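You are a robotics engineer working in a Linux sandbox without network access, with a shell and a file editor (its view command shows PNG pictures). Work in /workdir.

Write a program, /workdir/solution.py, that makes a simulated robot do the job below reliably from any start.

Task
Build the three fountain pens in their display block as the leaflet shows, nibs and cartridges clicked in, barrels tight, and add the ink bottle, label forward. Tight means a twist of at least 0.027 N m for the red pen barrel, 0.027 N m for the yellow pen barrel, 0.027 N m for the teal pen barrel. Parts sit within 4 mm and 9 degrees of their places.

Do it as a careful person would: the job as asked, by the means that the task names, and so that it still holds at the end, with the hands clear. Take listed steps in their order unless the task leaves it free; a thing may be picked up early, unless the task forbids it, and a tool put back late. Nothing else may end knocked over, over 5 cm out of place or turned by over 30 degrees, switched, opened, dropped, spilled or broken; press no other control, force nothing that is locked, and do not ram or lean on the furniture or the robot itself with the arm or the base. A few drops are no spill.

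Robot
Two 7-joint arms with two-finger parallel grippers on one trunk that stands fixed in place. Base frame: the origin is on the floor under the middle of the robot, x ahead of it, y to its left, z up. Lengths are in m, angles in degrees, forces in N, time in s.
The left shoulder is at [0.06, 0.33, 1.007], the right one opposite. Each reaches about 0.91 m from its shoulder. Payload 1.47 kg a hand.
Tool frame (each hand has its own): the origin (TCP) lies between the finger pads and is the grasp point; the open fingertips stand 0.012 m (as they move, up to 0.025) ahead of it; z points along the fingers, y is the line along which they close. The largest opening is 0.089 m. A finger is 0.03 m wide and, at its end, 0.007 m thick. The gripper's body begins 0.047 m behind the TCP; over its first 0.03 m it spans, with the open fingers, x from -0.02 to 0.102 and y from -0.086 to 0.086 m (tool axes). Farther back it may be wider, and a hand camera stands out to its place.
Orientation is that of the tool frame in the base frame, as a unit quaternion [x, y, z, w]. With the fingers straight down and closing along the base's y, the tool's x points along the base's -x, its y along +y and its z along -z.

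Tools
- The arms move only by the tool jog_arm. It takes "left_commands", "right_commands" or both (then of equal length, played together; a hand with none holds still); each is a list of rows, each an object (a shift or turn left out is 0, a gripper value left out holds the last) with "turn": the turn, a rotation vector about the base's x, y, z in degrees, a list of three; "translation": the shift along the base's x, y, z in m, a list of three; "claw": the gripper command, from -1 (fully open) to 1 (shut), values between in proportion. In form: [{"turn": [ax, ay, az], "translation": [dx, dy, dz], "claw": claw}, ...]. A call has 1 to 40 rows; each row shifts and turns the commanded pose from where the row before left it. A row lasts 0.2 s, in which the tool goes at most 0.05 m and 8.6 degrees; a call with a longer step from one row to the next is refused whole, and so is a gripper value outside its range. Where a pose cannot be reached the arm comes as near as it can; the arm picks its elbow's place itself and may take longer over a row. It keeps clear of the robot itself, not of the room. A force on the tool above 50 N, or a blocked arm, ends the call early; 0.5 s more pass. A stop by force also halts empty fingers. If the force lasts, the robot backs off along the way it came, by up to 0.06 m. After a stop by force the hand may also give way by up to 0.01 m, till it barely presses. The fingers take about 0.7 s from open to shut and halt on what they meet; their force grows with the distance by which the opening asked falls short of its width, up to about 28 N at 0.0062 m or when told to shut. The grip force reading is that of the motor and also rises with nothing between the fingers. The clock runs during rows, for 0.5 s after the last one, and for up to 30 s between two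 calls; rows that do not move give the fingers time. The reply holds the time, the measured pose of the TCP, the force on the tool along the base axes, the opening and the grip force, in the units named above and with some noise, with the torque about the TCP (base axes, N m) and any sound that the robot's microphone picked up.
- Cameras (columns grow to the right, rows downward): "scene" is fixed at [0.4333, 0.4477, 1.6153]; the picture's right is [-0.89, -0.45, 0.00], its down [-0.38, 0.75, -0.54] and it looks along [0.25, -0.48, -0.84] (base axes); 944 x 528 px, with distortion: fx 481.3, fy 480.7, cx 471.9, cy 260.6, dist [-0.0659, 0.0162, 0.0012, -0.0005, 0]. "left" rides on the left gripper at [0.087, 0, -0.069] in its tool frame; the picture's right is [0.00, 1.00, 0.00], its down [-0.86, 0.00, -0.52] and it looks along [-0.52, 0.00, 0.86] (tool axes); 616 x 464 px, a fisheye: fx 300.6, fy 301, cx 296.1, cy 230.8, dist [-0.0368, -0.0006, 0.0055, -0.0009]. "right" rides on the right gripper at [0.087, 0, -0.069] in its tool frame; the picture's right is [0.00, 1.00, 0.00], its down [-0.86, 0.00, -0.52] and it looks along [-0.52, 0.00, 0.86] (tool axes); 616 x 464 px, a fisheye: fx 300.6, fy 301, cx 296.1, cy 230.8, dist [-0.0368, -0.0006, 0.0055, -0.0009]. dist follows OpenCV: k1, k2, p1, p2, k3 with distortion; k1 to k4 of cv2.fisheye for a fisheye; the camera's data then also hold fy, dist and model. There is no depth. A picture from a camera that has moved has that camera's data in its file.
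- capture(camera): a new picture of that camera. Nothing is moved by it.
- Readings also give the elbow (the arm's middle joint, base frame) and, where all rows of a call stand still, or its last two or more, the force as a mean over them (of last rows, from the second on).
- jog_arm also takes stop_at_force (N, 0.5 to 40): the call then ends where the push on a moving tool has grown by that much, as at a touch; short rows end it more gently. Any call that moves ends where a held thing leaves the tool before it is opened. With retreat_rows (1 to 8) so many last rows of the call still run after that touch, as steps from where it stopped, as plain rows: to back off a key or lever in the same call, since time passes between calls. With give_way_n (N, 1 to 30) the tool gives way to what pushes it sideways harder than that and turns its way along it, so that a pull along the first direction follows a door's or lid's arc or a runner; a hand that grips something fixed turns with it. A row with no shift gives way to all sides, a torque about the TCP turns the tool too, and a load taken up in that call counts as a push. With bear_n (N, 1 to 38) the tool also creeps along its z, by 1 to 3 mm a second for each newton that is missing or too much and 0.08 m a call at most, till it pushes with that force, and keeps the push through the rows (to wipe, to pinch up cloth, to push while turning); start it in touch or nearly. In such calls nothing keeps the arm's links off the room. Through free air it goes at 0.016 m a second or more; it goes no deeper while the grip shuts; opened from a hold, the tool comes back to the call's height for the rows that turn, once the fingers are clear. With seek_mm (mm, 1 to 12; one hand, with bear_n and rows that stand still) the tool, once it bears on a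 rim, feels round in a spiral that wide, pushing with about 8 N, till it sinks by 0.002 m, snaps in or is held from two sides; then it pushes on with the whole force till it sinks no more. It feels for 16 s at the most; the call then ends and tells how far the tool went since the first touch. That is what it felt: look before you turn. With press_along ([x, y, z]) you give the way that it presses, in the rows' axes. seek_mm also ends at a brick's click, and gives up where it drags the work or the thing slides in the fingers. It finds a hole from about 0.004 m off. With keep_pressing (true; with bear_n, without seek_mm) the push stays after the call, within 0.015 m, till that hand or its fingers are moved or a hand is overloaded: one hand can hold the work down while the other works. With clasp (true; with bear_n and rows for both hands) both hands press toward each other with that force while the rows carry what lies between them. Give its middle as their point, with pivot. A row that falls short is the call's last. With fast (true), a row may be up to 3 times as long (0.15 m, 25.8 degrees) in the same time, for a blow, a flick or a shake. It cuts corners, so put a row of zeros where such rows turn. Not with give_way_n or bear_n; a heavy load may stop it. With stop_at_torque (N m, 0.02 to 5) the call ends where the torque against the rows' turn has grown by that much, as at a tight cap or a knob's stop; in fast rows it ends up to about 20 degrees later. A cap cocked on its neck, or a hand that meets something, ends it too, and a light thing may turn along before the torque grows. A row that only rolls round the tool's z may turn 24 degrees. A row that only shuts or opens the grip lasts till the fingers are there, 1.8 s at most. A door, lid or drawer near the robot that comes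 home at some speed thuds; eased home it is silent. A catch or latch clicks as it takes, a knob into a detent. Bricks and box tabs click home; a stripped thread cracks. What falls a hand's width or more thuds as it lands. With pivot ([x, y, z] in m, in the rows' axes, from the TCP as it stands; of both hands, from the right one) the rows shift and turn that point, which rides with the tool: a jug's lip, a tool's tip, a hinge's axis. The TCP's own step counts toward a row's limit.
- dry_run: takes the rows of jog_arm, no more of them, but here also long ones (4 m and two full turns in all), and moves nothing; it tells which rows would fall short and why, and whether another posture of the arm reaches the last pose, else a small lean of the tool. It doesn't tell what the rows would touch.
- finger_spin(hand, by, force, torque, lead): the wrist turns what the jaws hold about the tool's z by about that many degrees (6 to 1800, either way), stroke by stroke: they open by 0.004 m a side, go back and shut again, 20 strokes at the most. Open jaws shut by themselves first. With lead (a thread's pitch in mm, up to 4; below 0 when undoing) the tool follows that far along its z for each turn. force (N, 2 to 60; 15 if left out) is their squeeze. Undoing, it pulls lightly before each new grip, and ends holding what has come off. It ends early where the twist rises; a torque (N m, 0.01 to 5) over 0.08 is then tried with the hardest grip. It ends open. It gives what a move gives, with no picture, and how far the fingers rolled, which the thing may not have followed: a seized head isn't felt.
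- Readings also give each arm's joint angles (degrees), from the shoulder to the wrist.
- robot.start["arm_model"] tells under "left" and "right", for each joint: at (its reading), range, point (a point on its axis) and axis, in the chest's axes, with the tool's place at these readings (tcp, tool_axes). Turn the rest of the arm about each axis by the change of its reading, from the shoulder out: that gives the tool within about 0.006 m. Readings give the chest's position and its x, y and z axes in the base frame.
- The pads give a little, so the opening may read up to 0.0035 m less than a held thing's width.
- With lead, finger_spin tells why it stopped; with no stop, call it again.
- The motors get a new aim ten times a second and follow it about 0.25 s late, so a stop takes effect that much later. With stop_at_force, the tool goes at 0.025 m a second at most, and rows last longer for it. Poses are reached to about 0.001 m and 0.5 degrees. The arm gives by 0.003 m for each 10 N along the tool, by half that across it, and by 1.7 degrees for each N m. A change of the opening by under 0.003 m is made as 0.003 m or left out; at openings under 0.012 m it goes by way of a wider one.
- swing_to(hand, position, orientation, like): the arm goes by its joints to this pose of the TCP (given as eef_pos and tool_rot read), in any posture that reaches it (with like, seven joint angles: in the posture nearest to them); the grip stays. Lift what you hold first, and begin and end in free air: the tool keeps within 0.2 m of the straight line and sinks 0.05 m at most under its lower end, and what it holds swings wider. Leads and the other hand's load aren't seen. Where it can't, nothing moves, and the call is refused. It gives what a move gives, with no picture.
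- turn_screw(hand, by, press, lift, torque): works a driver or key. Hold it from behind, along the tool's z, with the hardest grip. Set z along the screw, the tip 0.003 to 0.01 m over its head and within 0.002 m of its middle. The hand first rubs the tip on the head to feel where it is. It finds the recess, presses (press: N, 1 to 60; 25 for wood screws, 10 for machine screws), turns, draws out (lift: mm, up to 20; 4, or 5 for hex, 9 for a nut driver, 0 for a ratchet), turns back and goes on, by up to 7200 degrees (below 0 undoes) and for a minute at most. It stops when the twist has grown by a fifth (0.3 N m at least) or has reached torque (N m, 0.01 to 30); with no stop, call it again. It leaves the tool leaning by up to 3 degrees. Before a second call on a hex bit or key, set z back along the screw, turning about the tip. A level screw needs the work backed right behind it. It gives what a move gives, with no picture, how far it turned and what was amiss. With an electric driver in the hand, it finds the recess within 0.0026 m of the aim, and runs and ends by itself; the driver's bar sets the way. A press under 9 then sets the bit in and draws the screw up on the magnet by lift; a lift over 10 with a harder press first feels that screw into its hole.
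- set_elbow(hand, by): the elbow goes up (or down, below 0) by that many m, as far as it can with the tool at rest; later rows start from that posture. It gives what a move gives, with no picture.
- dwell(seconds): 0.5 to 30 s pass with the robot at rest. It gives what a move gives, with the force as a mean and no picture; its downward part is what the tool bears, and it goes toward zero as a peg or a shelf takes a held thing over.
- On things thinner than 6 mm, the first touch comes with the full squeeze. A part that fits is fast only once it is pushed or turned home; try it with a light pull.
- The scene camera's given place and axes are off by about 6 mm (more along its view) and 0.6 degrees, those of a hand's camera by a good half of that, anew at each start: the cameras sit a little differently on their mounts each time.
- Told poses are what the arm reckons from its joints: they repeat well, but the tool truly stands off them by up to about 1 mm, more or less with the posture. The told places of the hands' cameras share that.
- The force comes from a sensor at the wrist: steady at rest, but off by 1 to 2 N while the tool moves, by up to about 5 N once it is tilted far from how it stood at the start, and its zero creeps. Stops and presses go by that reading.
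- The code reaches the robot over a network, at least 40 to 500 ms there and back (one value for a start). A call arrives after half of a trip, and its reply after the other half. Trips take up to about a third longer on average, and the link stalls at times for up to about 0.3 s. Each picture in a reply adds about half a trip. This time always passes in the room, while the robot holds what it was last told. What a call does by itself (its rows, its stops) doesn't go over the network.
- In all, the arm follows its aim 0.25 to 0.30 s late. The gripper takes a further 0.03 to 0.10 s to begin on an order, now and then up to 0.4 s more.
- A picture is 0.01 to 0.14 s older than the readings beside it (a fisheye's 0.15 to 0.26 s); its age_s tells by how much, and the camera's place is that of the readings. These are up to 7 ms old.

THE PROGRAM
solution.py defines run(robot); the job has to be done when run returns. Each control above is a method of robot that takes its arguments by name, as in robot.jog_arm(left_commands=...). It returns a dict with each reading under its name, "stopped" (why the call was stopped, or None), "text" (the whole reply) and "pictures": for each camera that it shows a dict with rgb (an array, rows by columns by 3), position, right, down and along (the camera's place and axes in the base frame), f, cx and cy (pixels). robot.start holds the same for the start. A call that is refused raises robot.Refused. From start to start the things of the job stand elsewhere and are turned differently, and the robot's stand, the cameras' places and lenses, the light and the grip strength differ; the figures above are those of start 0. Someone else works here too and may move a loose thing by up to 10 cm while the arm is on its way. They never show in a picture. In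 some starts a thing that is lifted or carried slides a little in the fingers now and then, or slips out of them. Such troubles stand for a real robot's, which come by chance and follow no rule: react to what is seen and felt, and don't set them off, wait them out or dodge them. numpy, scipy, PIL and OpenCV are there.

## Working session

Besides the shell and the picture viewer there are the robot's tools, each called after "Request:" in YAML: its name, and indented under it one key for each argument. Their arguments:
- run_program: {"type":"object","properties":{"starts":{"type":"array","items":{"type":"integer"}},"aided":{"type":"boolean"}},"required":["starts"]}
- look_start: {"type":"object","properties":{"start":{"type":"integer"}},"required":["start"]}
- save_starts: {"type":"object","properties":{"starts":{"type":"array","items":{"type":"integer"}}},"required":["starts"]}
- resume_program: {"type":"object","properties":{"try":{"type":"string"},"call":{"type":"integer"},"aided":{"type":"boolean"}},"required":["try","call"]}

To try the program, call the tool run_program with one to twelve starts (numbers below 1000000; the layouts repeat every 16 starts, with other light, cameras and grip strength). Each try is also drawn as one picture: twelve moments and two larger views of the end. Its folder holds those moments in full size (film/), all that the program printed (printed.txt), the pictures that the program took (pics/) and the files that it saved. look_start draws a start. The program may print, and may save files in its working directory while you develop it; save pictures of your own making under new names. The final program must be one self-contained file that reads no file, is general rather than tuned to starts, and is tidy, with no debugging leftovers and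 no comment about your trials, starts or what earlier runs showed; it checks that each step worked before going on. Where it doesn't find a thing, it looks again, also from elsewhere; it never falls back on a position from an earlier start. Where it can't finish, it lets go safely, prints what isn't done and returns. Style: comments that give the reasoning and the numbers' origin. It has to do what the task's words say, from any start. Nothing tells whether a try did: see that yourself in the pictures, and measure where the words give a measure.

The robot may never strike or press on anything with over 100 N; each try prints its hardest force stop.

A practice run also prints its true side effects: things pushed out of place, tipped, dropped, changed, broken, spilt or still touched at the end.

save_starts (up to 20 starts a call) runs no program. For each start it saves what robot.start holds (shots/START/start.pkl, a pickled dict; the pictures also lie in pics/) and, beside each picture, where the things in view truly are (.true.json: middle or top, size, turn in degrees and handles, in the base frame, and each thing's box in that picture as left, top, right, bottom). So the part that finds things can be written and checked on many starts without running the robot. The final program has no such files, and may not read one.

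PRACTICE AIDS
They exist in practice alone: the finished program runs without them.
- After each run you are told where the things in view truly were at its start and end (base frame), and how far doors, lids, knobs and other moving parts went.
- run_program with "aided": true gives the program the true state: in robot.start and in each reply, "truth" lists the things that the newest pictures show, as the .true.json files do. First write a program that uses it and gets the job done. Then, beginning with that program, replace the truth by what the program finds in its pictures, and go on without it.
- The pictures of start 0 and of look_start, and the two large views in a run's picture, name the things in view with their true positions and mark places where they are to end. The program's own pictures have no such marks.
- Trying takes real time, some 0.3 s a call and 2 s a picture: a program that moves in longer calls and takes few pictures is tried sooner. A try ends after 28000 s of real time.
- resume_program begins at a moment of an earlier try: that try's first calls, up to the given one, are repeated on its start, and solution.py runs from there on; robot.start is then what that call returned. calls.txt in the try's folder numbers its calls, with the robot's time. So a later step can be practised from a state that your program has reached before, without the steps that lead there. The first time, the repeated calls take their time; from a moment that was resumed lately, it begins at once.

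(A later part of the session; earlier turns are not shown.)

```bash
cd /workdir; sed -n 1,420p src/d_job.py
```

```text
# ---------------------------------------------------------------- the job

Part = namedtuple("Part", [
    "name", "rack",
    "row", "deck", "foot",  # how far back in the rack it stands, the rack's height there, its foot's
    "length",
    "bands",  # from its foot up: to what length it has what radius and paint (None: the pen's colour)
    "mouth",  # 1 if it is open at its top, -1 if at its foot
    "coloured",  # from what height to what height in the rack, and at what radius, it shows that colour
    "pinch", "width",  # how far from its foot it is taken, and its width there
    "end",  # how far from its foot it is taken when it lies, to be stood up
    "fitting",  # in the pen, its foot's heights on the rim, just inside and on the seat; the play there
    "entry", "built",  # the top of what it goes into or over, and its own top once it is home
    "clear"])  # a height above all that stands on the table by then
CAP = Part("cap", SteppedRack, row=0.03, deck=0.76, foot=0.744, length=0.062,
           bands=((0.001, 0.0055, None), (0.003, 0.0072, None), (0.055, 0.0082, None), (0.062, 0.0084, "gold")), mouth=1,
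           coloured=(0.775, 0.8, 0.008), pinch=0.046, width=0.0165, end=0.063,
           fitting=(0.772, 0.769, 0.752, 0.0008), entry=0.772, built=0.812, clear=0.83)
NIB = Part("nib", SteppedRack, row=-0.033, deck=0.79, foot=0.764, length=0.043,
           bands=((0.013, 0.003, "black"), (0.025, 0.0055, "black"), (0.0315, 0.008, None),
                  (0.043, 0.0054, "gold")), mouth=1,
           coloured=(0.792, 0.796, 0.007), pinch=0.033, width=0.0108, end=0.038,
           fitting=(0.812, 0.796, 0.788, 0.001), entry=0.812, built=0.829, clear=0.845)
CARTRIDGE = Part("cartridge", FlatRack, row=-0.03, deck=0.76, foot=0.745, length=0.048,
                 bands=((0.004, 0.0026, None), (0.037, 0.0036, None), (0.042, 0.0036, "white"),
                        (0.048, 0.0036, None)), mouth=0,
                 coloured=(0.765, 0.785, 0.0036), pinch=0.028, width=0.0072, end=0.044,
                 fitting=(0.829, 0.8268, 0.8245, 0.001), entry=0.829, built=0.86, clear=0.875)
BARREL = Part("barrel", FlatRack, row=0.03, deck=0.76, foot=0.745, length=0.08,
              bands=((0.066, 0.008, None), (0.072, 0.007, None), (0.076, 0.0057, None), (0.08, 0.0035, "gold")),
              mouth=-1,
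              coloured=(0.765, 0.82, 0.008), pinch=0.048, width=0.016, end=0.058,
              fitting=(0.829, 0.826, 0.822, 0.0005), entry=0.86, built=0.898, clear=CLEAR)
PARTS = (CAP, NIB, CARTRIDGE, BARREL)
# Places (x, y toward the arm's own side, lean) from which a hand at its home's height sees,
# between them, all of the table that it can reach.
LOOKOUTS = [(0.555, 0.3, 20), (0.58, 0.12, 25), (0.58, 0.15, 10), (0.6, 0.15, 40), (0.6, 0.42, 25), (0.58, 0, 10)]


def socket_of(colour):
    return Block.sockets[colour], 0, Block.top


class Workplace:
    """The two arms, and what they know of the things on the table."""

    def __init__(self, robot):
        self.left, self.right = Arm(robot, "left"), Arm(robot, "right")
        self.arm = self.left  # the one at work; the other one waits at home
        self.owners = {SteppedRack: self.left, FlatRack: self.right}
        self.poses = {}  # where each thing was last seen
        self.slots = {}  # (part, colour): its spot on the rack
        self.added = set()  # those of them that are in the block
        self.lost = {}  # those that a failed step has left somewhere, and about where

    def take_arm(self, arm):
        """Each step begins with both arms at home."""
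        self.arm.go_home()
        self.arm = arm
        return arm

    def nearer_arm(self, point):
        return self.left if point[1] > 0 else self.right

    def locate(self, view, thing):
        """Update the thing's pose from this view; tells whether it shows there."""
        results = [search(view, thing)]
        if thing in self.poses and thing is not Bottle:  # the block's pocket has the bottle's outline
            results.append(fit([view], thing, self.poses[thing], (0.006, 0.003, 0.0015)))
        pose, support = max(results, key=lambda result: result[1])
        if support >= thing.least_support:
            if thing is Bottle and thing in self.poses:  # square: keep to the same face
                pose[2] += 90 * round((self.poses[thing][2] - pose[2]) / 90)
            self.poses[thing] = pose
        return support >= thing.least_support

    def find(self, arm, thing):
        self.take_arm(arm)
        for x, y, lean in LOOKOUTS:
            arm.over(np.array([x, y * arm.side, arm.home[2]]), stance(0, lean), exact=False)
            if self.locate(arm.look(), thing):
                return
        raise Unfinished(f"the {thing.name} is not to be seen")

    def sight(self, arm, thing, spot, angle, lean, height, clear):
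        """Look at a spot on a thing from close by, at this angle to its facing, until the thing
        is where the look before had it: someone may move it. Returns the last view."""
        for _ in range(6):
            before = placed(self.poses[thing], spot)
            arm.stand_off(before, self.poses[thing][2] + angle, lean, height, clear)
            view = arm.look()
            if not self.locate(view, thing):
                self.find(arm, thing)
            elif np.linalg.norm(placed(self.poses[thing], spot) - before) < 0.004:
                return view
        raise Unfinished(f"two looks at the {thing.name} do not agree")

    def survey(self, rack):
        """Find a rack and the block, calibrate the arm's camera, and tell the parts' colours."""
        arm = self.owners[rack]
        self.find(arm, rack)
        self.find(arm, Block)
        # The camera sits some millimetres off its told place. Only its true place makes views of
        # the block from different sides, heights and leans agree.
        angle, views = arm.bearing(self.poses[Block]) - self.poses[Block][2], []
        for right, aside, lean, height in ((0, 0, 25, 0.93), (-0.05, -35, 35, 0.86), (0, 0, 45, 0.86),
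                                           (0.05, 35, 35, 0.86)):
            spot = placed(self.poses[Block], (right, 0, Block.top))
            arm.stand_off(spot, self.poses[Block][2] + angle + aside, lean, height, 0.86)
            views.append(arm.look())
        self.poses[Block], support = fit(views, Block, self.poses[Block], calibrate=True)
        if support < 0.45:
            arm.mount[:] = 0
            raise Unfinished("the views of the block do not agree")
        self.read_colours(arm, rack)

    def read_colours(self, arm, rack):
        """Note which colour stands in which slot, looking at the rack's front row and over it."""
        for angle in (0, -20, 20):
            view = self.sight(arm, rack, (0, -0.03, rack.middle), angle, 40, 0.86, 0.86)
            slots = {}
            for part in (part for part in PARTS if part.rack is rack):
                spots = [(right, part.row, part.deck) for right in rack.slots]
                colours = name_colours(view, placed(self.poses[rack], spots), *part.coloured)
                slots.update({(part, colour): spot for colour, spot in zip(colours or (), spots)})
            if len(slots) == 6:
                self.slots.update(slots)
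                return
        raise Unfinished("the parts' colours cannot be told apart")

    def stand_in(self, arm, part, thing, hole, angle, lean, ahead=0.0):
        """Stand the held part in a hole of a rack or the block; tells whether its foot went in.
        ahead is how far in front of the corner it hangs."""
        deck = hole[2]
        with suppress(Unfinished):
            self.sight(arm, thing, hole, angle, min(lean, 40), 0.85, part.clear)
        azimuth = self.poses[thing][2] + angle
        aim = placed(self.poses[thing], hole) - ahead * heading(azimuth)
        arm.over(at(aim, deck + 0.008 + arm.hold), stance(azimuth, lean), part.clear)
        # A cap gets 0.0085 m in before its clip lands; inside is half of that.
        if peck(arm, aim, deck, deck - 0.0045, deck - min(0.015, arm.hold - 0.002), play=0.001, tries=40):
            return True
        arm.feel(deck - 0.002)  # then it is at least let go standing
        return False


class Grip:
    """A way to pinch a part that has got away: from this azimuth and lean, so far from its foot."""

    def __init__(self, part, foot, axis, azimuth, lean, place):
        self.azimuth, self.lean, self.lies = azimuth, lean, abs(axis[2]) < 0.7
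        self.width = 2 * max(radius for _, radius, _ in part.bands)
        # The fingers turn a part that lies askew their way as they close, but need room for it.
        self.skew = abs(axis @ heading(azimuth + 90))
        self.gap = self.width + 0.011 + 0.045 * self.skew
        # Beside a part that lies, the pads' lowest corner goes down to the ground. When the hand
        # leans back, that is their other corner.
        offset = (0.001 - self.width / 2) * self.lies * UP - stance(azimuth, lean).apply([0.03 * (lean < 0), 0, 0])
        self.point = foot + place * axis + offset
        # The leans at which the part would be upright and level, and which way its top then points.
        rise = np.degrees(np.arctan2(axis[2], axis @ heading(azimuth)))
        self.upright, self.level = lean + 90 - rise, (lean - rise + 75) % 180 - 75
        self.turn = rise + self.level - lean
        # Where its foot hangs when it is upright.
        along, _, across = stance(azimuth, rise).inv().apply(offset)
        self.hold, self.ahead = place + along, -across
        # Under 30 degrees the gripper is on the part's top, over 70 the wrist is on the table.
        self.stands_up = 29 < self.upright < 70 and self.hold > 0.01 and self.skew < 0.25

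    def take(self, arm):
        arm.release(self.gap)
        arm.over(self.point + 0.035 * UP, stance(self.azimuth, self.lean))
        if arm.feel(self.point[2] - 0.005 * self.lies):
            if arm.foot > self.point[2] + 0.004:
                raise Unfinished("the fingers met something on the way down")
            arm.move(arm.rows(arm.aim + (0.001 + retreat(self.gap) - retreat(self.width)) * UP))
        arm.play(claw(0))
        if not 0.004 < arm.gap < self.width + 0.007:
            raise Unfinished("it was not between the fingers")
        arm.hold = np.clip(self.hold, 0.001, 0.06)


class EndToEnd(Grip):
    """A grip on both ends of a part that lies along a wall, where only the pads' fronts get to it."""
    lies, stands_up, hold = True, False, 0

    def __init__(self, part, foot, axis, azimuth, lean):
        self.azimuth, self.lean, self.level = azimuth, lean, lean
        self.width, self.gap = part.length, min(part.length + 0.014, OPENING)
        self.skew = 3 * np.hypot(axis @ heading(azimuth), axis[2])  # its ends soon miss the pads
        self.turn = np.copysign(90, axis @ heading(azimuth + 90))
        # The pads' lower edge passes through the part's axis.
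        radius = part.width / 2
        self.point = (foot + part.length / 2 * axis + (0.001 - radius) * UP
                      - min(0.025, radius / np.tan(np.radians(lean))) * heading(azimuth)
                      + stance(azimuth, lean).apply(retreat(self.width) * UP))


class Recovery:
    """Brings a part that has got away back into its slot. A cap goes straight to its socket instead:
    it has to be turned to the notch, and only the block is heavy enough for that.

    A part that lies can be stood up only from a grip that leans back over its top, and that is in
    reach only near the robot. So it is mostly laid down there first, the right way round."""

    def __init__(self, work, part, colour):
        self.work, self.part, self.colour = work, part, colour
        self.slot, self.socket = work.slots[part, colour], socket_of(colour)
        self.owner = work.owners[part.rack]  # the arm that stands it up
        if part is CAP:
            self.owner = work.nearer_arm(placed(work.poses[Block], self.socket))

    def run(self):
        """Tells whether the part is in its pen; else it is in its slot."""
        work, part = self.work, self.part
        for arm, thing in ((work.left, SteppedRack), (work.right, FlatRack), (work.right, Block), (work.right, Bottle)):
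            work.find(arm, thing)
        for _ in range(8):
            foot, axis = self.find()
            top = foot + part.length * axis
            # A cap has to be down; the others rest up to 0.005 m higher till they are fastened.
            if axis[2] > 0.95 and self.is_over(top, Block, self.socket):
                if top[2] < part.built + (0.005 if part is CAP else 0.009):
                    return True
            if axis[2] > 0.95 and self.is_over(top, part.rack, self.slot) and foot[2] < part.foot + 0.004:
                return False
            work.take_arm(work.arm)
            arm, grip = self.choose_grip(foot, axis)
            grip.take(work.take_arm(arm))
            with arm.carrying():
                arm.move(arm.rows(arm.aim + 0.03 * UP, step=0.012))
                arm.go_home()
                if arm.gap < 0.004:
                    raise Unfinished("it slipped from the fingers")
                if grip.stands_up:
                    self.stand_up(arm, grip)
                else:
                    self.lay_down(arm, grip)
            work.lost[part, self.colour] = arm.point
        raise Unfinished("it does not stay where it is put")

    def is_over(self, point, thing, hole):
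        return np.linalg.norm((point - placed(self.work.poses[thing], hole))[:2]) < 0.007

    def relief(self):
        """The table with all else that stands on it."""
        work, part = self.work, self.part
        relief, block = Relief(work.poses), work.poses[Block]
        relief.add(placed(block, (Block.pocket, 0, Block.floor)), 0.022, hole=True)
        for (other, colour), slot in work.slots.items():  # each pen's parts come in their order
            stands = placed(work.poses[other.rack], slot)
            if (other, colour) in work.added:
                relief.add(at(placed(block, socket_of(colour)), other.built), 0.01)
            elif (other, colour) == (part, self.colour) or other is CAP:
                relief.add(at(placed(block, socket_of(colour)), other.built - other.length), 0.006, hole=True)
            if (other, colour) in work.added or (other, colour) in work.lost:
                relief.add(at(stands, other.foot), 0.006, hole=True)
            else:
                relief.add(at(stands, other.foot + other.length), 0.01)
        return relief

    def look_round(self, target):
        """The likeness, the middle and the axis of what is most like the part in four views of a spot."""
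        work, part = self.work, self.part
        arm, views = work.nearer_arm(target), []
        spot = np.clip(at(target, 0.76), (0.58, -0.42, 0), (0.88, 0.42, 1))  # for the arm's sake
        for aside, lean in ((-45, 45), (0, 45), (45, 45), (0, 20)):
            work.take_arm(arm)  # straight from one view to the next the wrist would turn over
            arm.stand_off(spot, arm.bearing(spot) + aside, lean, part.clear + 0.01, 0)
            views.append(arm.look())
        for thing in (Block, SteppedRack if arm is work.left else FlatRack):
            work.locate(views[1], thing)
        homes = [at(placed(work.poses[thing], hole), top - part.length / 2) for thing, hole, top in (
            (Block, self.socket, part.built + 0.003), (part.rack, self.slot, part.foot + part.length))]
        return find_stray(views, self.relief(), part, self.colour, homes)

    def find(self):
        """The part's foot and axis. It is looked for where it was lost, then over the rest of the table.
        In plain view it has a likeness of 0.55 or more, other things have up to 0.4."""
        key, sightings = (self.part, self.colour), []
        for target in [self.work.lost[key], *product((0.62, 0.8), (0, 0.3, -0.3))]:
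            score, middle, axis = self.look_round(target)
            if score > 0.35 and np.linalg.norm(middle[:2] - target[:2]) > 0.05:
                score, middle, axis = self.look_round(middle)  # it shows best in the views' middle
            sightings.append((score, middle, axis))
            if score > 0.55:
                break
        score, middle, axis = max(sightings, key=lambda sighting: sighting[0])
        if score < 0.4:
            raise Unfinished("it is not to be seen")
        self.work.lost[key] = middle
        return middle - self.part.length / 2 * axis, axis

    def choose_grip(self, foot, axis):
        """The best arm and grip: one that stands the part up, else one that can lay it down elsewhere."""
        part, relief, ways = self.part, self.relief(), []
        for arm, aside, lean in product(self.work.owners.values(), range(-120, 121, 5), range(-25, 61, 5)):
            pose = part, foot, axis, arm.bearing(foot) + aside, lean
            # Leaning back, the hand takes the part near its top, to leave its foot free.
            grips = [(0, Grip(*pose, part.end if lean < 0 else part.pinch))]
            if grips[0][1].skew < 0.6:
                grips += [(1100, Grip(*pose, place)) for place in (0.008, part.length - 0.008)]
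            elif lean > 0:
                grips = [(1150, EndToEnd(*pose))]
            for cost, grip in grips:
                grip.stands_up &= arm is self.owner and not cost
                if grip.skew < 0.6 and (grip.lies or lean >= 30):
                    if not grip.stands_up:
                        cost = max(cost, 1000) + 10 * max(0, abs(grip.level - 15) - 45)
                    ways.append((cost + 250 * grip.skew + abs(aside) / 2 + abs(lean - 35), arm, grip))
        for _, arm, grip in sorted(ways, key=lambda way: way[0]):
            if arm.fits(relief, grip.point, grip.azimuth, grip.lean, grip.gap):
                return arm, grip
        raise Unfinished("there is no room for the fingers where it lies")

    def stand_up(self, arm, grip):
        work, relief = self.work, self.relief()
        thing, hole = (Block, self.socket) if self.part is CAP else (self.part.rack, self.slot)
        point = placed(work.poses[thing], hole) + (grip.hold - 0.012) * UP

        def is_free(azimuth):
            return arm.fits(relief, point - grip.ahead * heading(azimuth), azimuth, grip.upright, arm.gap)

        azimuths = arm.bearing(point) + np.array(sorted(range(-60, 61, 15), key=abs))
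        azimuth = next(filter(is_free, azimuths), azimuths[0])
        # Let go on its clip, a cap tips. So it is turned till it goes down, be it at a wrong angle.
        turns = [turned for way in (-1, 1) if self.part is CAP
                 for turned in takewhile(is_free, azimuth + way * np.arange(4, 53, 4))]
        inside = work.stand_in(arm, self.part, thing, hole, azimuth - work.poses[thing][2], grip.upright, grip.ahead)
        if inside and turns and arm.foot > Block.floor + 0.008:
            sink_cap(arm, placed(work.poses[Block], hole), turns, grip.upright)
        arm.release(arm.gap + 0.006)

    def lay_down(self, arm, grip):
        """Lay the held part on a free spot, if may be turned so that it can be stood up from there."""
        part, owner, relief = self.part, self.owner, self.relief()
        lean = np.clip(grip.level, -30, 60)  # a part that is not level then topples
        spots = sorted(product(np.arange(0.57, 0.7, 0.02), np.arange(-0.5, 0.51, 0.025)),
                       key=lambda spot: np.hypot(spot[0] - 0.59, spot[1] - 0.3 * owner.side))
        room = np.mgrid[-0.025:0.026:0.01, -0.06:0.041:0.01, TABLE:1].reshape(3, -1).T
        for ready, spot, turn in product((True, False), spots, (-90, 90, -60, 60, -110, 110, -30, 30)):
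            direction = owner.bearing(spot) + turn  # from its foot to its top
            aside = (direction - grip.turn - arm.bearing(spot) + 180) % 360 - 180
            around = placed((*spot, direction), room)
            if abs(aside) > 120 or relief.above(around).min() < 0 or around[:, 0].min() < 0.53:
                continue
            foot = at(spot, TABLE + part.width / 2) - part.pinch * heading(direction)
            then = Grip(part, foot, heading(direction), direction, -25, part.end)
            then.point += 0.015 * heading(owner.bearing(spot))  # to spare, since it may roll a little
            point = at(spot, TABLE + 0.002 + 0.03 * max(0, -np.sin(np.radians(lean))))
            azimuth = arm.bearing(spot) + aside
            if (arm.reaches(point, azimuth, lean)
                    and (not ready or owner.fits(relief, then.point, direction, -25, 0.045))
                    and arm.fits(relief, point, azimuth, lean, max(0.04, arm.gap + 0.008))):
                tilt = part.length * abs(np.sin(np.radians(grip.level - lean)))
                arm.over(point + (0.025 + tilt) * UP, stance(azimuth, lean))
                arm.feel(point[2] - 0.005 - retreat(arm.gap) - arm.hold, force=2)
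                arm.release(min(arm.gap + 0.008, OPENING))
                return
        raise Unfinished("there is no free spot to lay it down")


class Job(Workplace):
    """The steps of the leaflet."""

    def attempt(self, what, step, *arguments):
        """Try a step up to six times, each from a new look; tells whether it was done."""
        for _ in range(6):
            try:
                step(*arguments)
                return True
            except (Unfinished, self.arm.robot.Refused) as trouble:
                print(f"{what}: {trouble}")
                self.arm.aim_here()
                self.arm.release(np.clip(self.arm.gap + 0.008, 0.03, OPENING))
                self.arm.go_home()
        return False

    def plan_grip(self, arm, part, slot, socket):
        """The least lean within reach, and the hand's angles to the rack's and the block's facing.
        From 30 degrees on the gripper passes over the part that it holds. Caps and nibs stand in the
        rack turned as they go into the block, so for them both angles are the same."""
        rack, block = self.poses[part.rack], self.poses[Block]
        source = at(placed(rack, slot), part.foot + part.pinch)
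        target = at(placed(block, socket), part.entry + part.pinch)
        for lean in range(30, 61):
            for aside in sorted(range(-24, 25, 3), key=abs):
                place = arm.bearing(target) + aside - block[2]
                pick = place if part.rack is SteppedRack else arm.bearing(source) - rack[2]
                if (arm.reaches(source, rack[2] + pick, lean)
                        and all(arm.reaches(target + dz * UP, block[2] + place, lean) for dz in (0.008, -0.032))):
                    return pick, place, lean
        raise Unfinished("out of reach")

    def add_part(self, part, colour):
        """Bring a part into its pen and fasten it. After any trouble, first see what has become of it."""
        try:
            if (part, colour) not in self.lost or not Recovery(self, part, colour).run():
                self.fetch(part, colour)
            {CAP: self.seat, BARREL: self.tighten}.get(part, self.click_in)(part, colour)
        except Unfinished:
            if self.arm.hold or (part, colour) not in self.lost:
                self.lost[part, colour] = self.arm.point
            raise
        self.added.add((part, colour))

    def fetch(self, part, colour):
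        """Bring a part from its slot to where it rests in its pen, and keep hold of it."""
        arm, slot = self.take_arm(self.owners[part.rack]), self.slots[part, colour]
        pick, place, lean = self.plan_grip(arm, part, slot, socket_of(colour))
        arm.release(0.03)  # narrow enough to pass between neighbours 0.06 m apart
        self.sight(arm, part.rack, slot, pick, lean, 0.85, part.clear)
        pose = self.poses[part.rack]
        take(arm, at(placed(pose, slot), part.foot), stance(pose[2] + pick, lean), part.pinch, part.length, part.width)
        try:
            arm.move(arm.rows(arm.aim + 0.03 * UP, step=0.012))
            self.insert(arm, part, colour, place, lean)
        except Unfinished:
            if arm.gap > 0.004:  # its slot also stands it upright again
                arm.aim_here()
```

```bash
cd /workdir; sed -n 420,570p src/d_job.py
```

```text
                arm.aim_here()
                self.stand_in(arm, part, part.rack, slot, pick, lean)
                arm.release(arm.gap + 0.006)
            raise

    def insert(self, arm, part, colour, angle, lean):
        hover = part.entry + 0.008 + arm.hold
        view = self.sight(arm, Block, socket_of(colour), angle, lean, max(hover, 0.85), part.clear)
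        if abs(arm.gap - part.width) > 0.003:
            raise Unfinished("it slipped from the fingers")
        azimuth, aim = self.poses[Block][2] + angle, placed(self.poses[Block], socket_of(colour))
        if part is BARREL:
            aim = aim - self.barrel_offset(arm, view, colour, azimuth)
        arm.over(at(aim, hover), stance(azimuth, lean))
        if not peck(arm, aim, *part.fitting):
            raise Unfinished("it does not go in")

    @staticmethod
    def barrel_offset(arm, view, colour, azimuth):
        """Where the held barrel's foot is from the corner; it has only 0.5 mm of play on the nib."""
        rim = Arc(arm.foot, 0.008, PEN_TINTS[colour], range(15, 166, 10))
        whole = View(view.lens, arm.gap, arm.mount, masked=False)
        foot, support = fit([whole], rim, at(arm.point, azimuth), (0.004, 0.002, 0.0015))
        # With much lean the barrel's top hides its foot from the camera.
        return at(foot - arm.point, 0) if support > 0.5 else np.zeros(3)

    def face_pen(self, colour, height, clear):
        """Look at a pen's socket with the nearer arm, which can swing the wider strokes about it. Returns
        that arm, the pen's axis at this height, and the strokes' azimuth, half width and lean."""
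        axis = at(placed(self.poses[Block], socket_of(colour)), height)
        arm = self.take_arm(self.nearer_arm(axis))
        azimuth = arm.bearing(axis)
        lean, half = next(((lean, half) for lean in (45, 52, 60) for half in range(48, 23, -4)
                           if arm.reaches(axis, azimuth + half, lean)), (60, 20))
        arm.release(0.028)
        self.sight(arm, Block, socket_of(colour), azimuth - self.poses[Block][2], 35, clear + 0.005, clear)
        return arm, at(placed(self.poses[Block], socket_of(colour)), height), azimuth, half, lean

    def seat(self, part, colour):
        """See to it that a cap's clip is in the socket's notch. Straight from its slot it is turned right.
        Turned otherwise it rests on its clip, 0.0135 m higher, but it also goes down at 45 and at 135
        degrees to either side. From there it is turned on to the next angle at which it does."""
        socket = socket_of(colour)
        if self.arm.hold and self.arm.foot > Block.floor + 0.006:
            raise Unfinished("it does not go all the way down")
        self.arm.release(0.023)
        if (part, colour) not in self.lost:
            return
        for _ in range(6):
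            # Seen from 0.08 m farther off, the clip stands out from the cap.
            arm = self.take_arm(self.nearer_arm(placed(self.poses[Block], socket)))
            view = self.sight(arm, Block, np.add(socket, (0, -0.08, 0)), 0, 45, 0.85, 0.85)
            if shows_clip(view, placed(self.poses[Block], socket), colour):
                return
            arm, foot, azimuth, *_ = self.face_pen(colour, Block.floor, 0.84)
            take(arm, foot, stance(azimuth + 44, 58), 0.05, part.length, part.width)  # above the clip
            arm.move(arm.rows(arm.aim + 0.0135 * UP, step=0.006), exact=False)
            if not sink_cap(arm, foot, azimuth + 44 - np.r_[38:55:4, 82:99:4], 58):
                break
            arm.release(0.023)
        raise Unfinished("its clip does not go into the notch")

    def click_in(self, part, colour):
        """Click a nib or cartridge home; one that is no longer held rests 0.004 m above that."""
        if not self.arm.hold:
            arm, foot, azimuth, _, lean = self.face_pen(colour, part.built + 0.004 - part.length, part.clear)
            take(arm, foot, stance(azimuth, lean), part.pinch, part.length, part.width)
        if not click(self.arm):
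            raise Unfinished("it does not click")
        self.arm.release(0.03)

    def tighten(self, part, colour):
        """Screw a barrel down, held 0.037 m under its top."""
        self.arm.release(0.023)
        arm, axis, azimuth, half, lean = self.face_pen(colour, 0.866, part.clear)
        arm.over(at(axis, part.clear), stance(azimuth, lean))
        if arm.feel(axis[2], force=4):
            raise Unfinished("the fingers met something on the way down")
        tight = screw_down(arm, axis, azimuth, half, lean)
        arm.move(arm.rows(at(axis, arm.aim[2]), stance(azimuth, lean)))
        if not tight:
            raise Unfinished("it does not get tight")

    def face_label(self, arm):
        """Turn the bottle's pose to the labelled face, of those that the hand can reach."""
        bearing, found = arm.bearing(self.poses[Bottle]), self.poses[Bottle][2]
        for facing in sorted(found + np.array([-90, 0, 90]), key=lambda a: abs(a - bearing))[:2]:
            self.poses[Bottle][2] = facing
            view = self.sight(arm, Bottle, (0, 0, Bottle.middle), 0, 35, 0.86, CLEAR)
            if shows_label(view, self.poses[Bottle], TABLE):
                return
        raise Unfinished("its label is on no side that the hand can reach")

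    def add_bottle(self):
        arm, lean, pocket = self.take_arm(self.right), 35, (Block.pocket, 0, Block.top)
        arm.release(0.06)
        self.find(arm, Bottle)
        if np.linalg.norm((placed(self.poses[Block], pocket) - self.poses[Bottle])[:2]) < 0.02:
            return  # it has slipped into its pocket; the last look tells whether it stands right
        self.face_label(arm)
        # Pinched 8 mm short of its middle, which keeps the gripper's links short of the teal pen.
        pose, short = self.poses[Bottle], 0.008
        take(arm, placed(pose, (0, -short, TABLE)), stance(pose[2], lean), 0.026, 0.064, 0.0347)
        with arm.carrying():
            # Glass is carried only just above the block. But so near the body the wrist may have
            # wound up and not get there; at home it unwinds.
            low, block = Block.top + 0.013, self.poses[Block]
            way = [placed(block, (Block.pocket, back, z + arm.hold))
                   for back, z in ((-0.08, low), (0, low), (0, Block.floor))]
            if not arm.could_follow((at(arm.aim, way[0][2]), None), *((point, stance(block[2], lean)) for point in way)):
                arm.go_home()
            self.sight(arm, Block, pocket, 0, lean, low + arm.hold, low)
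            if arm.gap < 0.03:
                raise Unfinished("it slipped from the fingers")
            aim = placed(self.poses[Block], (Block.pocket, -short, Block.top + 0.006 + arm.hold))
            arm.over(aim, stance(self.poses[Block][2], lean))
            if not peck(arm, aim, Block.top, 0.758, Block.floor, play=0.0008):
                raise Unfinished("it does not go into its pocket")
        arm.release(0.043)  # no wider: the teal pen stands 0.055 m from the bottle's middle
        arm.move(arm.rows(at(arm.aim, 0.82), step=0.02))

    def inspect(self):
        """A last look: the pens stand in the leaflet's order, and the bottle's label is in front."""
        view = self.sight(self.right, Block, (0, 0, Block.top), 0, 50, 0.92, CLEAR)
        pose = self.poses[Block]
        feet = placed(pose, [socket_of(colour) for colour in Block.sockets])
        if name_colours(view, feet, 0.83, 0.89, 0.008) != tuple(Block.sockets):
            raise Unfinished("the three barrels do not show in their places")
        if not shows_label(view, at(placed(pose, (Block.pocket, 0, 0)), pose[2]), Block.floor):
            raise Unfinished("the bottle's label does not show in its place")


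def run(robot):
    job, undone = Job(robot), []
    for arm in (job.left, job.right):
        arm.swing_home()
    surveyed = {rack: job.attempt(rack.name, job.survey, rack) for rack in (SteppedRack, FlatRack)}
    pens = list(Block.sockets)  # those that are right so far; nothing is built on a failed step
    for part in PARTS:
        # Each arm begins at the far socket, so that it never works across a part that it has set.
        for colour in list(Block.sockets)[::-1 if part.rack is SteppedRack else 1]:
            what = f"{colour} {part.name}"
            if not (colour in pens and surveyed[part.rack] and job.attempt(what, job.add_part, part, colour)):
                pens = [pen for pen in pens if pen != colour]
                undone.append(what)
    if not (Block in job.poses and job.attempt(Bottle.name, job.add_bottle)):
        undone.append(Bottle.name)
    if not undone and not job.attempt("last look", job.inspect):
        undone.append("the last look did not confirm the work")
    job.arm.go_home()
    print("Not done: " + ", ".join(undone) if undone else "Done.")
```

```bash
cd /workdir; cat src/b2_stray.py; cat dev/ed.py; cat dev/x2.py dev/x5.py; cat dev/instrument.py; cat dev/notes.sh
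```

```text
# ---------------------------------------------------------------- seeing a part that has got away

# The paints against the table, as (lighter, redder, yellower). Lightness goes with the light and
# with glints, so it counts for less than the tints.
PAINTS = {"red": (0, 0.57, -0.17), "yellow": (0.3, 0.09, 0.55), "teal": (0, -0.78, -0.12),
          "gold": (0, 0.05, 0.22), "white": (0.54, -0.07, -0.05), "black": (-0.47, -0.22, -0.27)}
PAINT_AXES, PAINT_WEIGHTS = np.array([LIGHTER, REDDER, YELLOWER]).T, np.array([0.35, 1, 1])


class Relief:
    """How high the things on the table stand, on a grid: their tops, and the floors of their holes."""
    cell, origin = 0.002, np.array([0.2, -0.8])

    def __init__(self, poses):
        self.grid = self.origin + self.cell * np.indices((450, 800)).transpose(1, 2, 0)
        # The leaflet and the furniture beside the table are not looked at; they count as walls.
        self.tops = np.where((self.grid[..., 0] > 0.93) | (abs(self.grid[..., 1]) > 0.6), 2.0, TABLE)
        for thing, pose in poses.items():
            right, back = ((self.grid - pose[:2]) @ heading(pose[2] + turn)[:2] for turn in (-90, 0))
            for behind, top in thing.tops:
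                inside = (abs(right) < thing.size[0] / 2) & (back > -thing.size[1] / 2) & (back < behind)
                self.tops[inside] = np.maximum(self.tops[inside], top)
        self.floors, self.posts = self.tops.copy(), []

    def add(self, point, radius, hole=False):
        """Add an upright part that has its top at this point, or a hole that has its floor there."""
        inside = np.linalg.norm(self.grid - point[:2], axis=2) < radius
        self.floors[inside] = point[2]
        if not hole:
            self.tops[inside] = point[2]
            self.posts.append(point)

    def without_posts(self, view):
        """The view with the upright parts blanked out, since they look like the one that is sought."""
        view, blank = copy(view), np.zeros(view.rgb.shape[:2])
        for top in self.posts:
            for point in np.linspace(at(top, 0.765), top - 0.003 * UP, 30):
                radius = 0.011 * view.lens["f"] / np.linalg.norm(point - view.position())
                cv2.circle(blank, view.pixels(point).astype(int), int(radius), np.nan, cv2.FILLED)
        view.rgb = view.rgb + blank[..., None].astype(np.float32)
        return view

    def above(self, points, floors=False):
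        cells = np.clip((points[..., :2] - self.origin) / self.cell + 0.5, 0, np.subtract(self.tops.shape, 1))
        heights = self.floors if floors else self.tops
        return points[..., 2] - heights[cells[..., 0].astype(int), cells[..., 1].astype(int)]


@cache
def sketches(part, colour, count=400, margin=0.004):
    """How a part looks from 0, 10, ... 180 degrees off its axis: points on it and in a margin round
    it, as (along the axis from its middle, toward the eye, sideways), and their paints."""
    ends, radii, names = map(np.array, zip(*part.bands))
    shaded = 0.3 * np.array(PAINTS[colour]) + (-1, -0.15, -0.25)
    paints = np.array([*(PAINTS[name or colour] for name in names), shaded, (0, 0, 0)]) * PAINT_WEIGHTS
    half, reach = part.length / 2, part.length / 2 + 0.01
    # Rays are cast through evenly scattered spots, each to where it meets the part or comes nearest.
    spots = (2 * Halton(2, seed=0).random(30 * count) - 1) * reach
    up, side = spots[abs(spots[:, 1]) < radii.max() + margin].T[..., None]
    depth, results = np.arange(reach, -reach, -0.0005), []
    for angle in np.radians(range(0, 181, 10)):
        along, near = up * np.sin(angle) + depth * np.cos(angle), depth * np.sin(angle) - up * np.cos(angle)
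        band, radius = np.searchsorted(ends[:-1], along + half), np.hypot(near, side)
        outside = np.maximum(np.maximum(radius - radii[band], abs(along) - half), 0)
        mouth = (part.mouth * along > half - 0.001) & (radius < 0.78 * radii[band])
        met = np.arange(len(up)), outside.argmin(1)
        paint = paints[np.select([outside > 0, mouth], [-1, -2], band)[met]]
        results.append(np.c_[along[met], near[met], side, paint][outside[met] < margin][:count])
    return np.array(results)


def likeness(views, relief, part, colour, middles, axes, count):
    """For rows of middles and axes, how well the views correlate with so many points of the sketches
    of a part that lies so; 1 at best."""
    score = 0
    for view in views:
        eye = unit(view.position() - middles)
        side = unit(np.cross(axes, eye))
        angles = np.degrees(np.arccos((axes * eye).sum(1)))
        sketch = sketches(part, colour)[(angles / 10).round().astype(int), :count]
        points = middles[:, None] + sketch[..., :3] @ np.stack([axes, np.cross(side, axes), side], 1)
        seen = np.log(view.colours(view.pixels(points))) @ PAINT_AXES * PAINT_WEIGHTS
        # What is down a hole does not show.
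        shows = np.isfinite(seen[..., :1]) & (relief.above(middles[:, None] + sketch[..., :1] * axes[:, None]) > -0.002)[..., None]
        seen, expected = (shows * (paints - (shows * paints).sum(1, keepdims=True) / (shows.sum(1, keepdims=True) + 1e-9))
                          for paints in (np.nan_to_num(seen), sketch[..., 3:]))
        # The floors keep faint patterns, and small scraps of the sketch, from counting in full.
        floor = sketch[..., 3:].var(1).sum(1) * count
        score += (seen * expected).sum((1, 2)) / np.sqrt(((seen ** 2).sum((1, 2)) + 0.1 * floor)
                                                         * ((expected ** 2).sum((1, 2)) + 0.1 * floor))
    return score / len(views)


def misfit(relief, part, middles, axes):
    """How far a part that lies so is sunk into the things, or floats over them."""
    ends, radii, _ = zip(*part.bands)
    along = np.linspace(0, part.length, 12)
    sag = np.array(radii)[np.searchsorted(ends[:-1], along)] * np.hypot(axes[:, :1], axes[:, 1:2])
    keel = middles[:, None] + (along - part.length / 2)[:, None] * axes[:, None] - sag[..., None] * UP
    return np.maximum(relief.above(keel).min(1), -relief.above(keel, floors=True).min(1))


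def coloured_spots(views, relief, colour, count=6):
    """The places over the table, outside the known things, at which all views show most of a small
    patch of this colour."""
    grid = np.mgrid[0.5:0.92:0.004, -0.6:0.6:0.004, TABLE + 0.005:0.88:0.006].reshape(3, -1).T
    grid = grid[relief.above(grid) > 0]
    votes = np.zeros(len(grid))
    for view in views:
        tint = np.log(view.rgb) @ PEN_TINTS[colour]
        tint = np.nan_to_num(tint, nan=np.nanmedian(tint))
        patches = cv2.morphologyEx(tint, cv2.MORPH_TOPHAT, np.ones((35, 35))) * np.isfinite(view.rgb[..., 0])
        column, row = view.pixels(grid).round().astype(int).T
        votes += np.clip(patches[np.clip(row, 0, len(tint) - 1), np.clip(column, 0, tint.shape[1] - 1)], 0, 1) ** 0.5
    for _ in range(count):
        spot = grid[votes.argmax()]
        votes[np.linalg.norm(grid - spot, axis=1) < 0.03] = 0
        yield spot


def find_stray(views, relief, part, colour, homes):
    """The likeness, the middle and the axis (from foot to top) of a part that may lie any way.
    Random poses through each coloured spot are drawn, then ever nearer ones round the best.
    The pens are blanked out for that, so it is also tried upright with its middle at the homes."""
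    random, blanked = np.random.default_rng(0), [relief.without_posts(view) for view in views]

    def refine(views, middles, axes, spreads, count):
        for spread in spreads:
            draws = max(len(middles), 300)
            middles = random.normal(np.resize(middles, (draws, 3)), spread)
            axes = unit(random.normal(np.resize(axes, (draws, 3)), 3 * spread / part.length))
            scores = (likeness(views, relief, part, colour, middles, axes, count)
                      - 30 * np.maximum(misfit(relief, part, middles, axes) - 0.001 - spread, 0))
            order = scores.argsort()[::-1][:15]
            middles, axes = middles[order], axes[order]
        return scores.max(), middles[0], axes[0]

    rough, fine, results = 0.003 * 0.8 ** np.arange(5), 0.002 * 0.75 ** np.arange(7), []
    for spot in coloured_spots(blanked, relief, colour):
        # Most parts come to rest level or upright.
        axes = unit(random.normal(size=(3000, 3)) * np.repeat([[1, 1, 0.05], [1, 1, 1], [0.03, 0.03, 1]], 1000, 0))
        results.append(refine(blanked, spot + random.uniform(-0.4, 0.4, (3000, 1)) * part.length * axes, axes, rough, 60))
    # The ends look much alike, so the likeliest poses are tried both ways round.
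    results.sort(key=lambda result: -result[0])
    results = [refine(blanked, middle, way * axis, fine, 400) for _, middle, axis in results[:2] for way in (1, -1)]
    for home in homes:
        score, middle, axis = refine(views, home, UP, fine, 400)
        if np.linalg.norm((middle - home)[:2]) < 0.005:
            results.append((score + 0.04, middle, axis))  # in a near tie, this is the likelier way
    return max(results, key=lambda result: result[0])


def shows_clip(view, foot, colour):
    """Whether an upright cap's clip faces the eye. Only within some 22 degrees of that is it a stripe
    with the cap's paint on both sides."""
    x, y, _ = view.position() - foot
    toward, across = np.degrees(np.arctan2(y, x)), np.arange(-0.014, 0.0141, 0.0005)
    spots = (np.linspace(at(foot, 0.78), at(foot, 0.793), 14)[:, None] + 0.009 * heading(toward)
             + across[:, None] * heading(toward + 90))
    # The gold mirrors the block, so the stripe is brown; it dulls the paint by a quarter or more.
    contrast = (np.array(PAINTS[colour]) - (0, 0.2, 0.3)) * (0, 1, 1)
    paint = np.log(view.colours(view.pixels(spots))).mean(0) @ PAINT_AXES @ contrast
    paint = np.maximum(paint - paint[[0, -1]].max(), 0)
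    filled = np.minimum(np.maximum.accumulate(paint), np.maximum.accumulate(paint[::-1])[::-1])
    return (filled - paint).max() > 0.15 * paint.max()


def sub(f,a,b):
    s=open(f).read();assert s.count(a)==1,(f,a,s.count(a));open(f,'w').write(s.replace(a,b))
def between(f,a,b,new):
    s=open(f).read();i=s.index(a);j=s.index(b,i) if b else len(s);open(f,'w').write(s[:i]+new+s[j:])
A,B,C,D=('/workdir/src/%s.py'%n for n in('a_head','b_vision','c_motion','d_job'));I='/workdir/dev/instrument.py'


# ---- injected drops, to practise the recovery
import zlib
DROP_P=0.4;SHOW=0
RNG=[None];PLAN={}
_p2=Arm.play
def _play2(s,rows,**k):
    c=_caller();st=STEP[0]
    if s.hold and s.gap>0.004 and st.endswith('add_part') and 'fetch' in ''.join(f.name for f in traceback.extract_stack()):
        if st not in PLAN: PLAN[st]=RNG[0].choice(['lift','carry','hover','peck'],p=[.1,.5,.25,.15]) if RNG[0].random()<DROP_P else None
        kind='carry' if c.endswith('stand_off') else 'hover' if c.endswith('insert') else 'peck' if c.endswith(('peck','feel')) else 'lift' if c.endswith('fetch') else ''
        if kind==PLAN[st]:
            PLAN[st]=None;n=RNG[0].integers(1 if kind=='lift' else 0,len(rows)) if not c.endswith('feel') else 0
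            if c.endswith('feel'): rows=[{}]
            rows=[dict(r) for r in rows[:n+2]];rows[n].update(claw(max(0.013,s.gap+0.005))[0])
            _p2(s,rows);r=_p2(s,claw(0));s.aim_here();r['stopped']='the held thing left the tool'
            note('DROP',st[:-9],kind,s.point.round(3));return r
    return _p2(s,rows,**k)
Arm.play=_play2
_run0=_run
def _run(robot):
    RNG[0]=np.random.default_rng(zlib.crc32(robot.start['pictures']['left']['rgb'].tobytes()))
    _run0(robot)

# ---- caps only
DROP_P=1.0
_at5=Job.attempt
def _attempt5(s,what,step,*a):
    if what.endswith('nib'):
        s.sight(s.take_arm(s.right),Block,(0,0,Block.top),0,30,0.92,CLEAR);s.arm.go_home();raise SystemExit
    return _at5(s,what,step,*a)
Job.attempt=_attempt5
_run5=_run
def _run(robot):
    with suppress(SystemExit): _run5(robot)
    print('end')


# ================= development logging only
import pickle, sys, traceback
np.set_printoptions(precision=4,suppress=True,linewidth=200)
SHOW=14;LOG=[];TR={};NOTES=[];STEP=['']
def note(*a): s=' '.join(map(str,a));NOTES.append(s);print('NOTE',s)
def _learn(r):
    for x in r.get('truth',[]):
        n=x['name'] if x['name']!='pen parts rack' else 'rackL' if x['size'][2]>0.04 else 'rackR'
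        TR[n]=x
class Spy:
    def __init__(s,rb): s.rb=rb;s.start=rb.start;s.Refused=rb.Refused;_learn(rb.start)
    def __getattr__(s,n):
        def f(**k):
            try: r=getattr(s.rb,n)(**k)
            except s.rb.Refused as e: note('REFUSED',n,e);raise
            _learn(r);s.last=r
            return r
        return f
def _caller():
    return '/'.join(f.name for f in traceback.extract_stack()[:-2] if f.name not in('run','_run','_run_code','_run_module_as_main','_attempt','over','move','attempt','<module>','w','play','_play','<dictcomp>'))[-40:]
_p=Arm.play
def _play(s,rows,**k):
    r=_p(s,rows,**k);h=s.hand
    extra=[l[:200] for l in r['text'].split('\n') if not l.startswith(('left_','right_','clock','chest','left joints','right joints','stops so far')) and 'changed by as much' not in l]
    print(_caller(),h[0],r['clock'],'p',s.point,'foot %.4f'%s.foot,'e',((s.point-s.aim)*1000).round(1),'F',r[h+'_contact_force'],'M',r[h+'_ft_torque'],'g',s.gap,r[h+'_grasp_force'],'q',s.joints.round().astype(int),'STOP' if r['stopped'] else '',extra or '')
    return r
Arm.play=_play
_l=Arm.look
def _look(s):
    v=_l(s);LOG.append(dict(label=_caller(),step=STEP[0],hand=s.hand,p=s.point,R=s.rotation.as_quat(),gap=s.gap,hold=s.hold,mount=s.mount.copy(),truth=dict(TR)));return v
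Arm.look=_look
_loc=Workplace.locate
NAMES={Block:'pen display block',SteppedRack:'rackL',FlatRack:'rackR',Bottle:'square ink bottle'}
def _locate(s,view,thing):
    ok=_loc(s,view,thing);t=TR.get(NAMES[thing]);p=s.poses.get(thing)
    LOG[-1].update(thing=thing.__name__,pose=None if p is None else p.copy(),ok=ok)
    print('  LOC',len(LOG)-1,thing.__name__,ok,p,'err',((p-[*t['centre'][:2],t['yaw']+90])*[1000,1000,1]).round(1) if t and p is not None else '')
    return ok
Workplace.locate=_locate
def _wrap(name,show):
    f=globals()[name]
    def w(*a,**k):
        r=f(*a,**k);show(a,k,r);return r
    globals()[name]=w
_wrap('fit',lambda a,k,r:print('  FIT',getattr(a[1],'__name__','arc'),r[0],round(r[1],2),a[0][0].mount*1000) if k or isinstance(a[1],Arc) else None)
_wrap('search',lambda a,k,r:print('  SEARCH',a[1].__name__,r[0],round(r[1],2)))
_wrap('name_colours',lambda a,k,r:print('  COL',r))
_wrap('shows_label',lambda a,k,r:print('  LABEL',r))
TN={'cap':'pen cap','nib':'nib unit','cartridge':'ink cartridge','barrel':'pen barrel'}
FINDS=[];REC=[None]
_rr=Recovery.run
def _rrun(s):
    REC[0]=s;r=_rr(s);note('RECOVERED',s.colour,s.part.name,'in pen' if r else 'in slot');return r
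Recovery.run=_rrun
def _shown(a,k,r):
    s=REC[0];sc,m,ax=r;t=TR.get(s.colour+' '+TN[s.part.name]);r=(m-ax*s.part.length/2,ax,sc)
    LOG[-1]['stray']=dict(part=s.part.name,colour=s.colour,poses={k.__name__:v.copy() for k,v in s.work.poses.items()},added=[(p.name,c) for p,c in s.work.added],slots={(p.name,c):v for (p,c),v in s.work.slots.items()},result=r)
    note('  saw',s.colour[0],s.part.name,'%.2f'%sc,m.round(3),'az %d tilt %d'%(np.degrees(np.arctan2(ax[1],ax[0])),np.degrees(np.arccos(ax[2]))),*(('err',((m-t['centre'])*1000).round(),'T',t['yaw'],t['tilt']) if t else ()))
_wrap('find_stray',_shown)
_wrap('shows_clip',lambda a,k,r:note('  clip',a[2],r,*(('T',round((TR[a[2]+' pen cap']['yaw']-TR['pen display block']['yaw']+180)%360-180),TR[a[2]+' pen cap']['centre'][2]) if TR else ())))
_wrap('sink_cap',lambda a,k,r:note('  sink',r,len(a[2]),'at',round(np.degrees(np.arctan2(*a[0].aim_rotation.apply([0,1,0])[1::-1]))-90-a[2][0])))
_cg=Recovery.choose_grip
def _choose(s,f,ax):
    arm,g=_cg(s,f,ax);note('  '+type(g).__name__,arm.hand[0],'aside %d lean %d skew %.2f'%(g.azimuth-arm.bearing(f),g.lean,g.skew),'up %d'%g.upright if g.stands_up else 'lev %d'%g.level);return arm,g
Recovery.choose_grip=_choose
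_at=Job.attempt
def _attempt(s,what,step,*a):
    STEP[0]=what+' '+step.__name__;print('=====',STEP[0]);ok=_at(s,what,step,*a)
    if not ok: note('FAILED',what)
    return ok
Job.attempt=_attempt
_ui=Unfinished.__init__
def _u(s,*a): note('UNFINISHED',STEP[0],*a);Exception.__init__(s,*a)
Unfinished.__init__=_u
_run=run
def run(robot):
    out=sys.stdout;sys.stdout=open('log.txt','w')
    try: _run(Spy(robot))
    except Exception: note('EXC',traceback.format_exc())
    sys.stdout.close();sys.stdout=out
    pickle.dump(LOG,open('log.pkl','wb'))
    print('\n'.join(n[:300] for n in NOTES[:SHOW]),open('log.txt').read().split('\n')[-2][:100])
#!/bin/sh
for r in "$@"; do echo "## $r"; grep -h '^NOTE' $r/log.txt | cut -c6-150 | sed 's/ add_part//; s/UNFINISHED/!!/' | uniq -c | sed 's/^ *1 //; s/^ *//'; done
```

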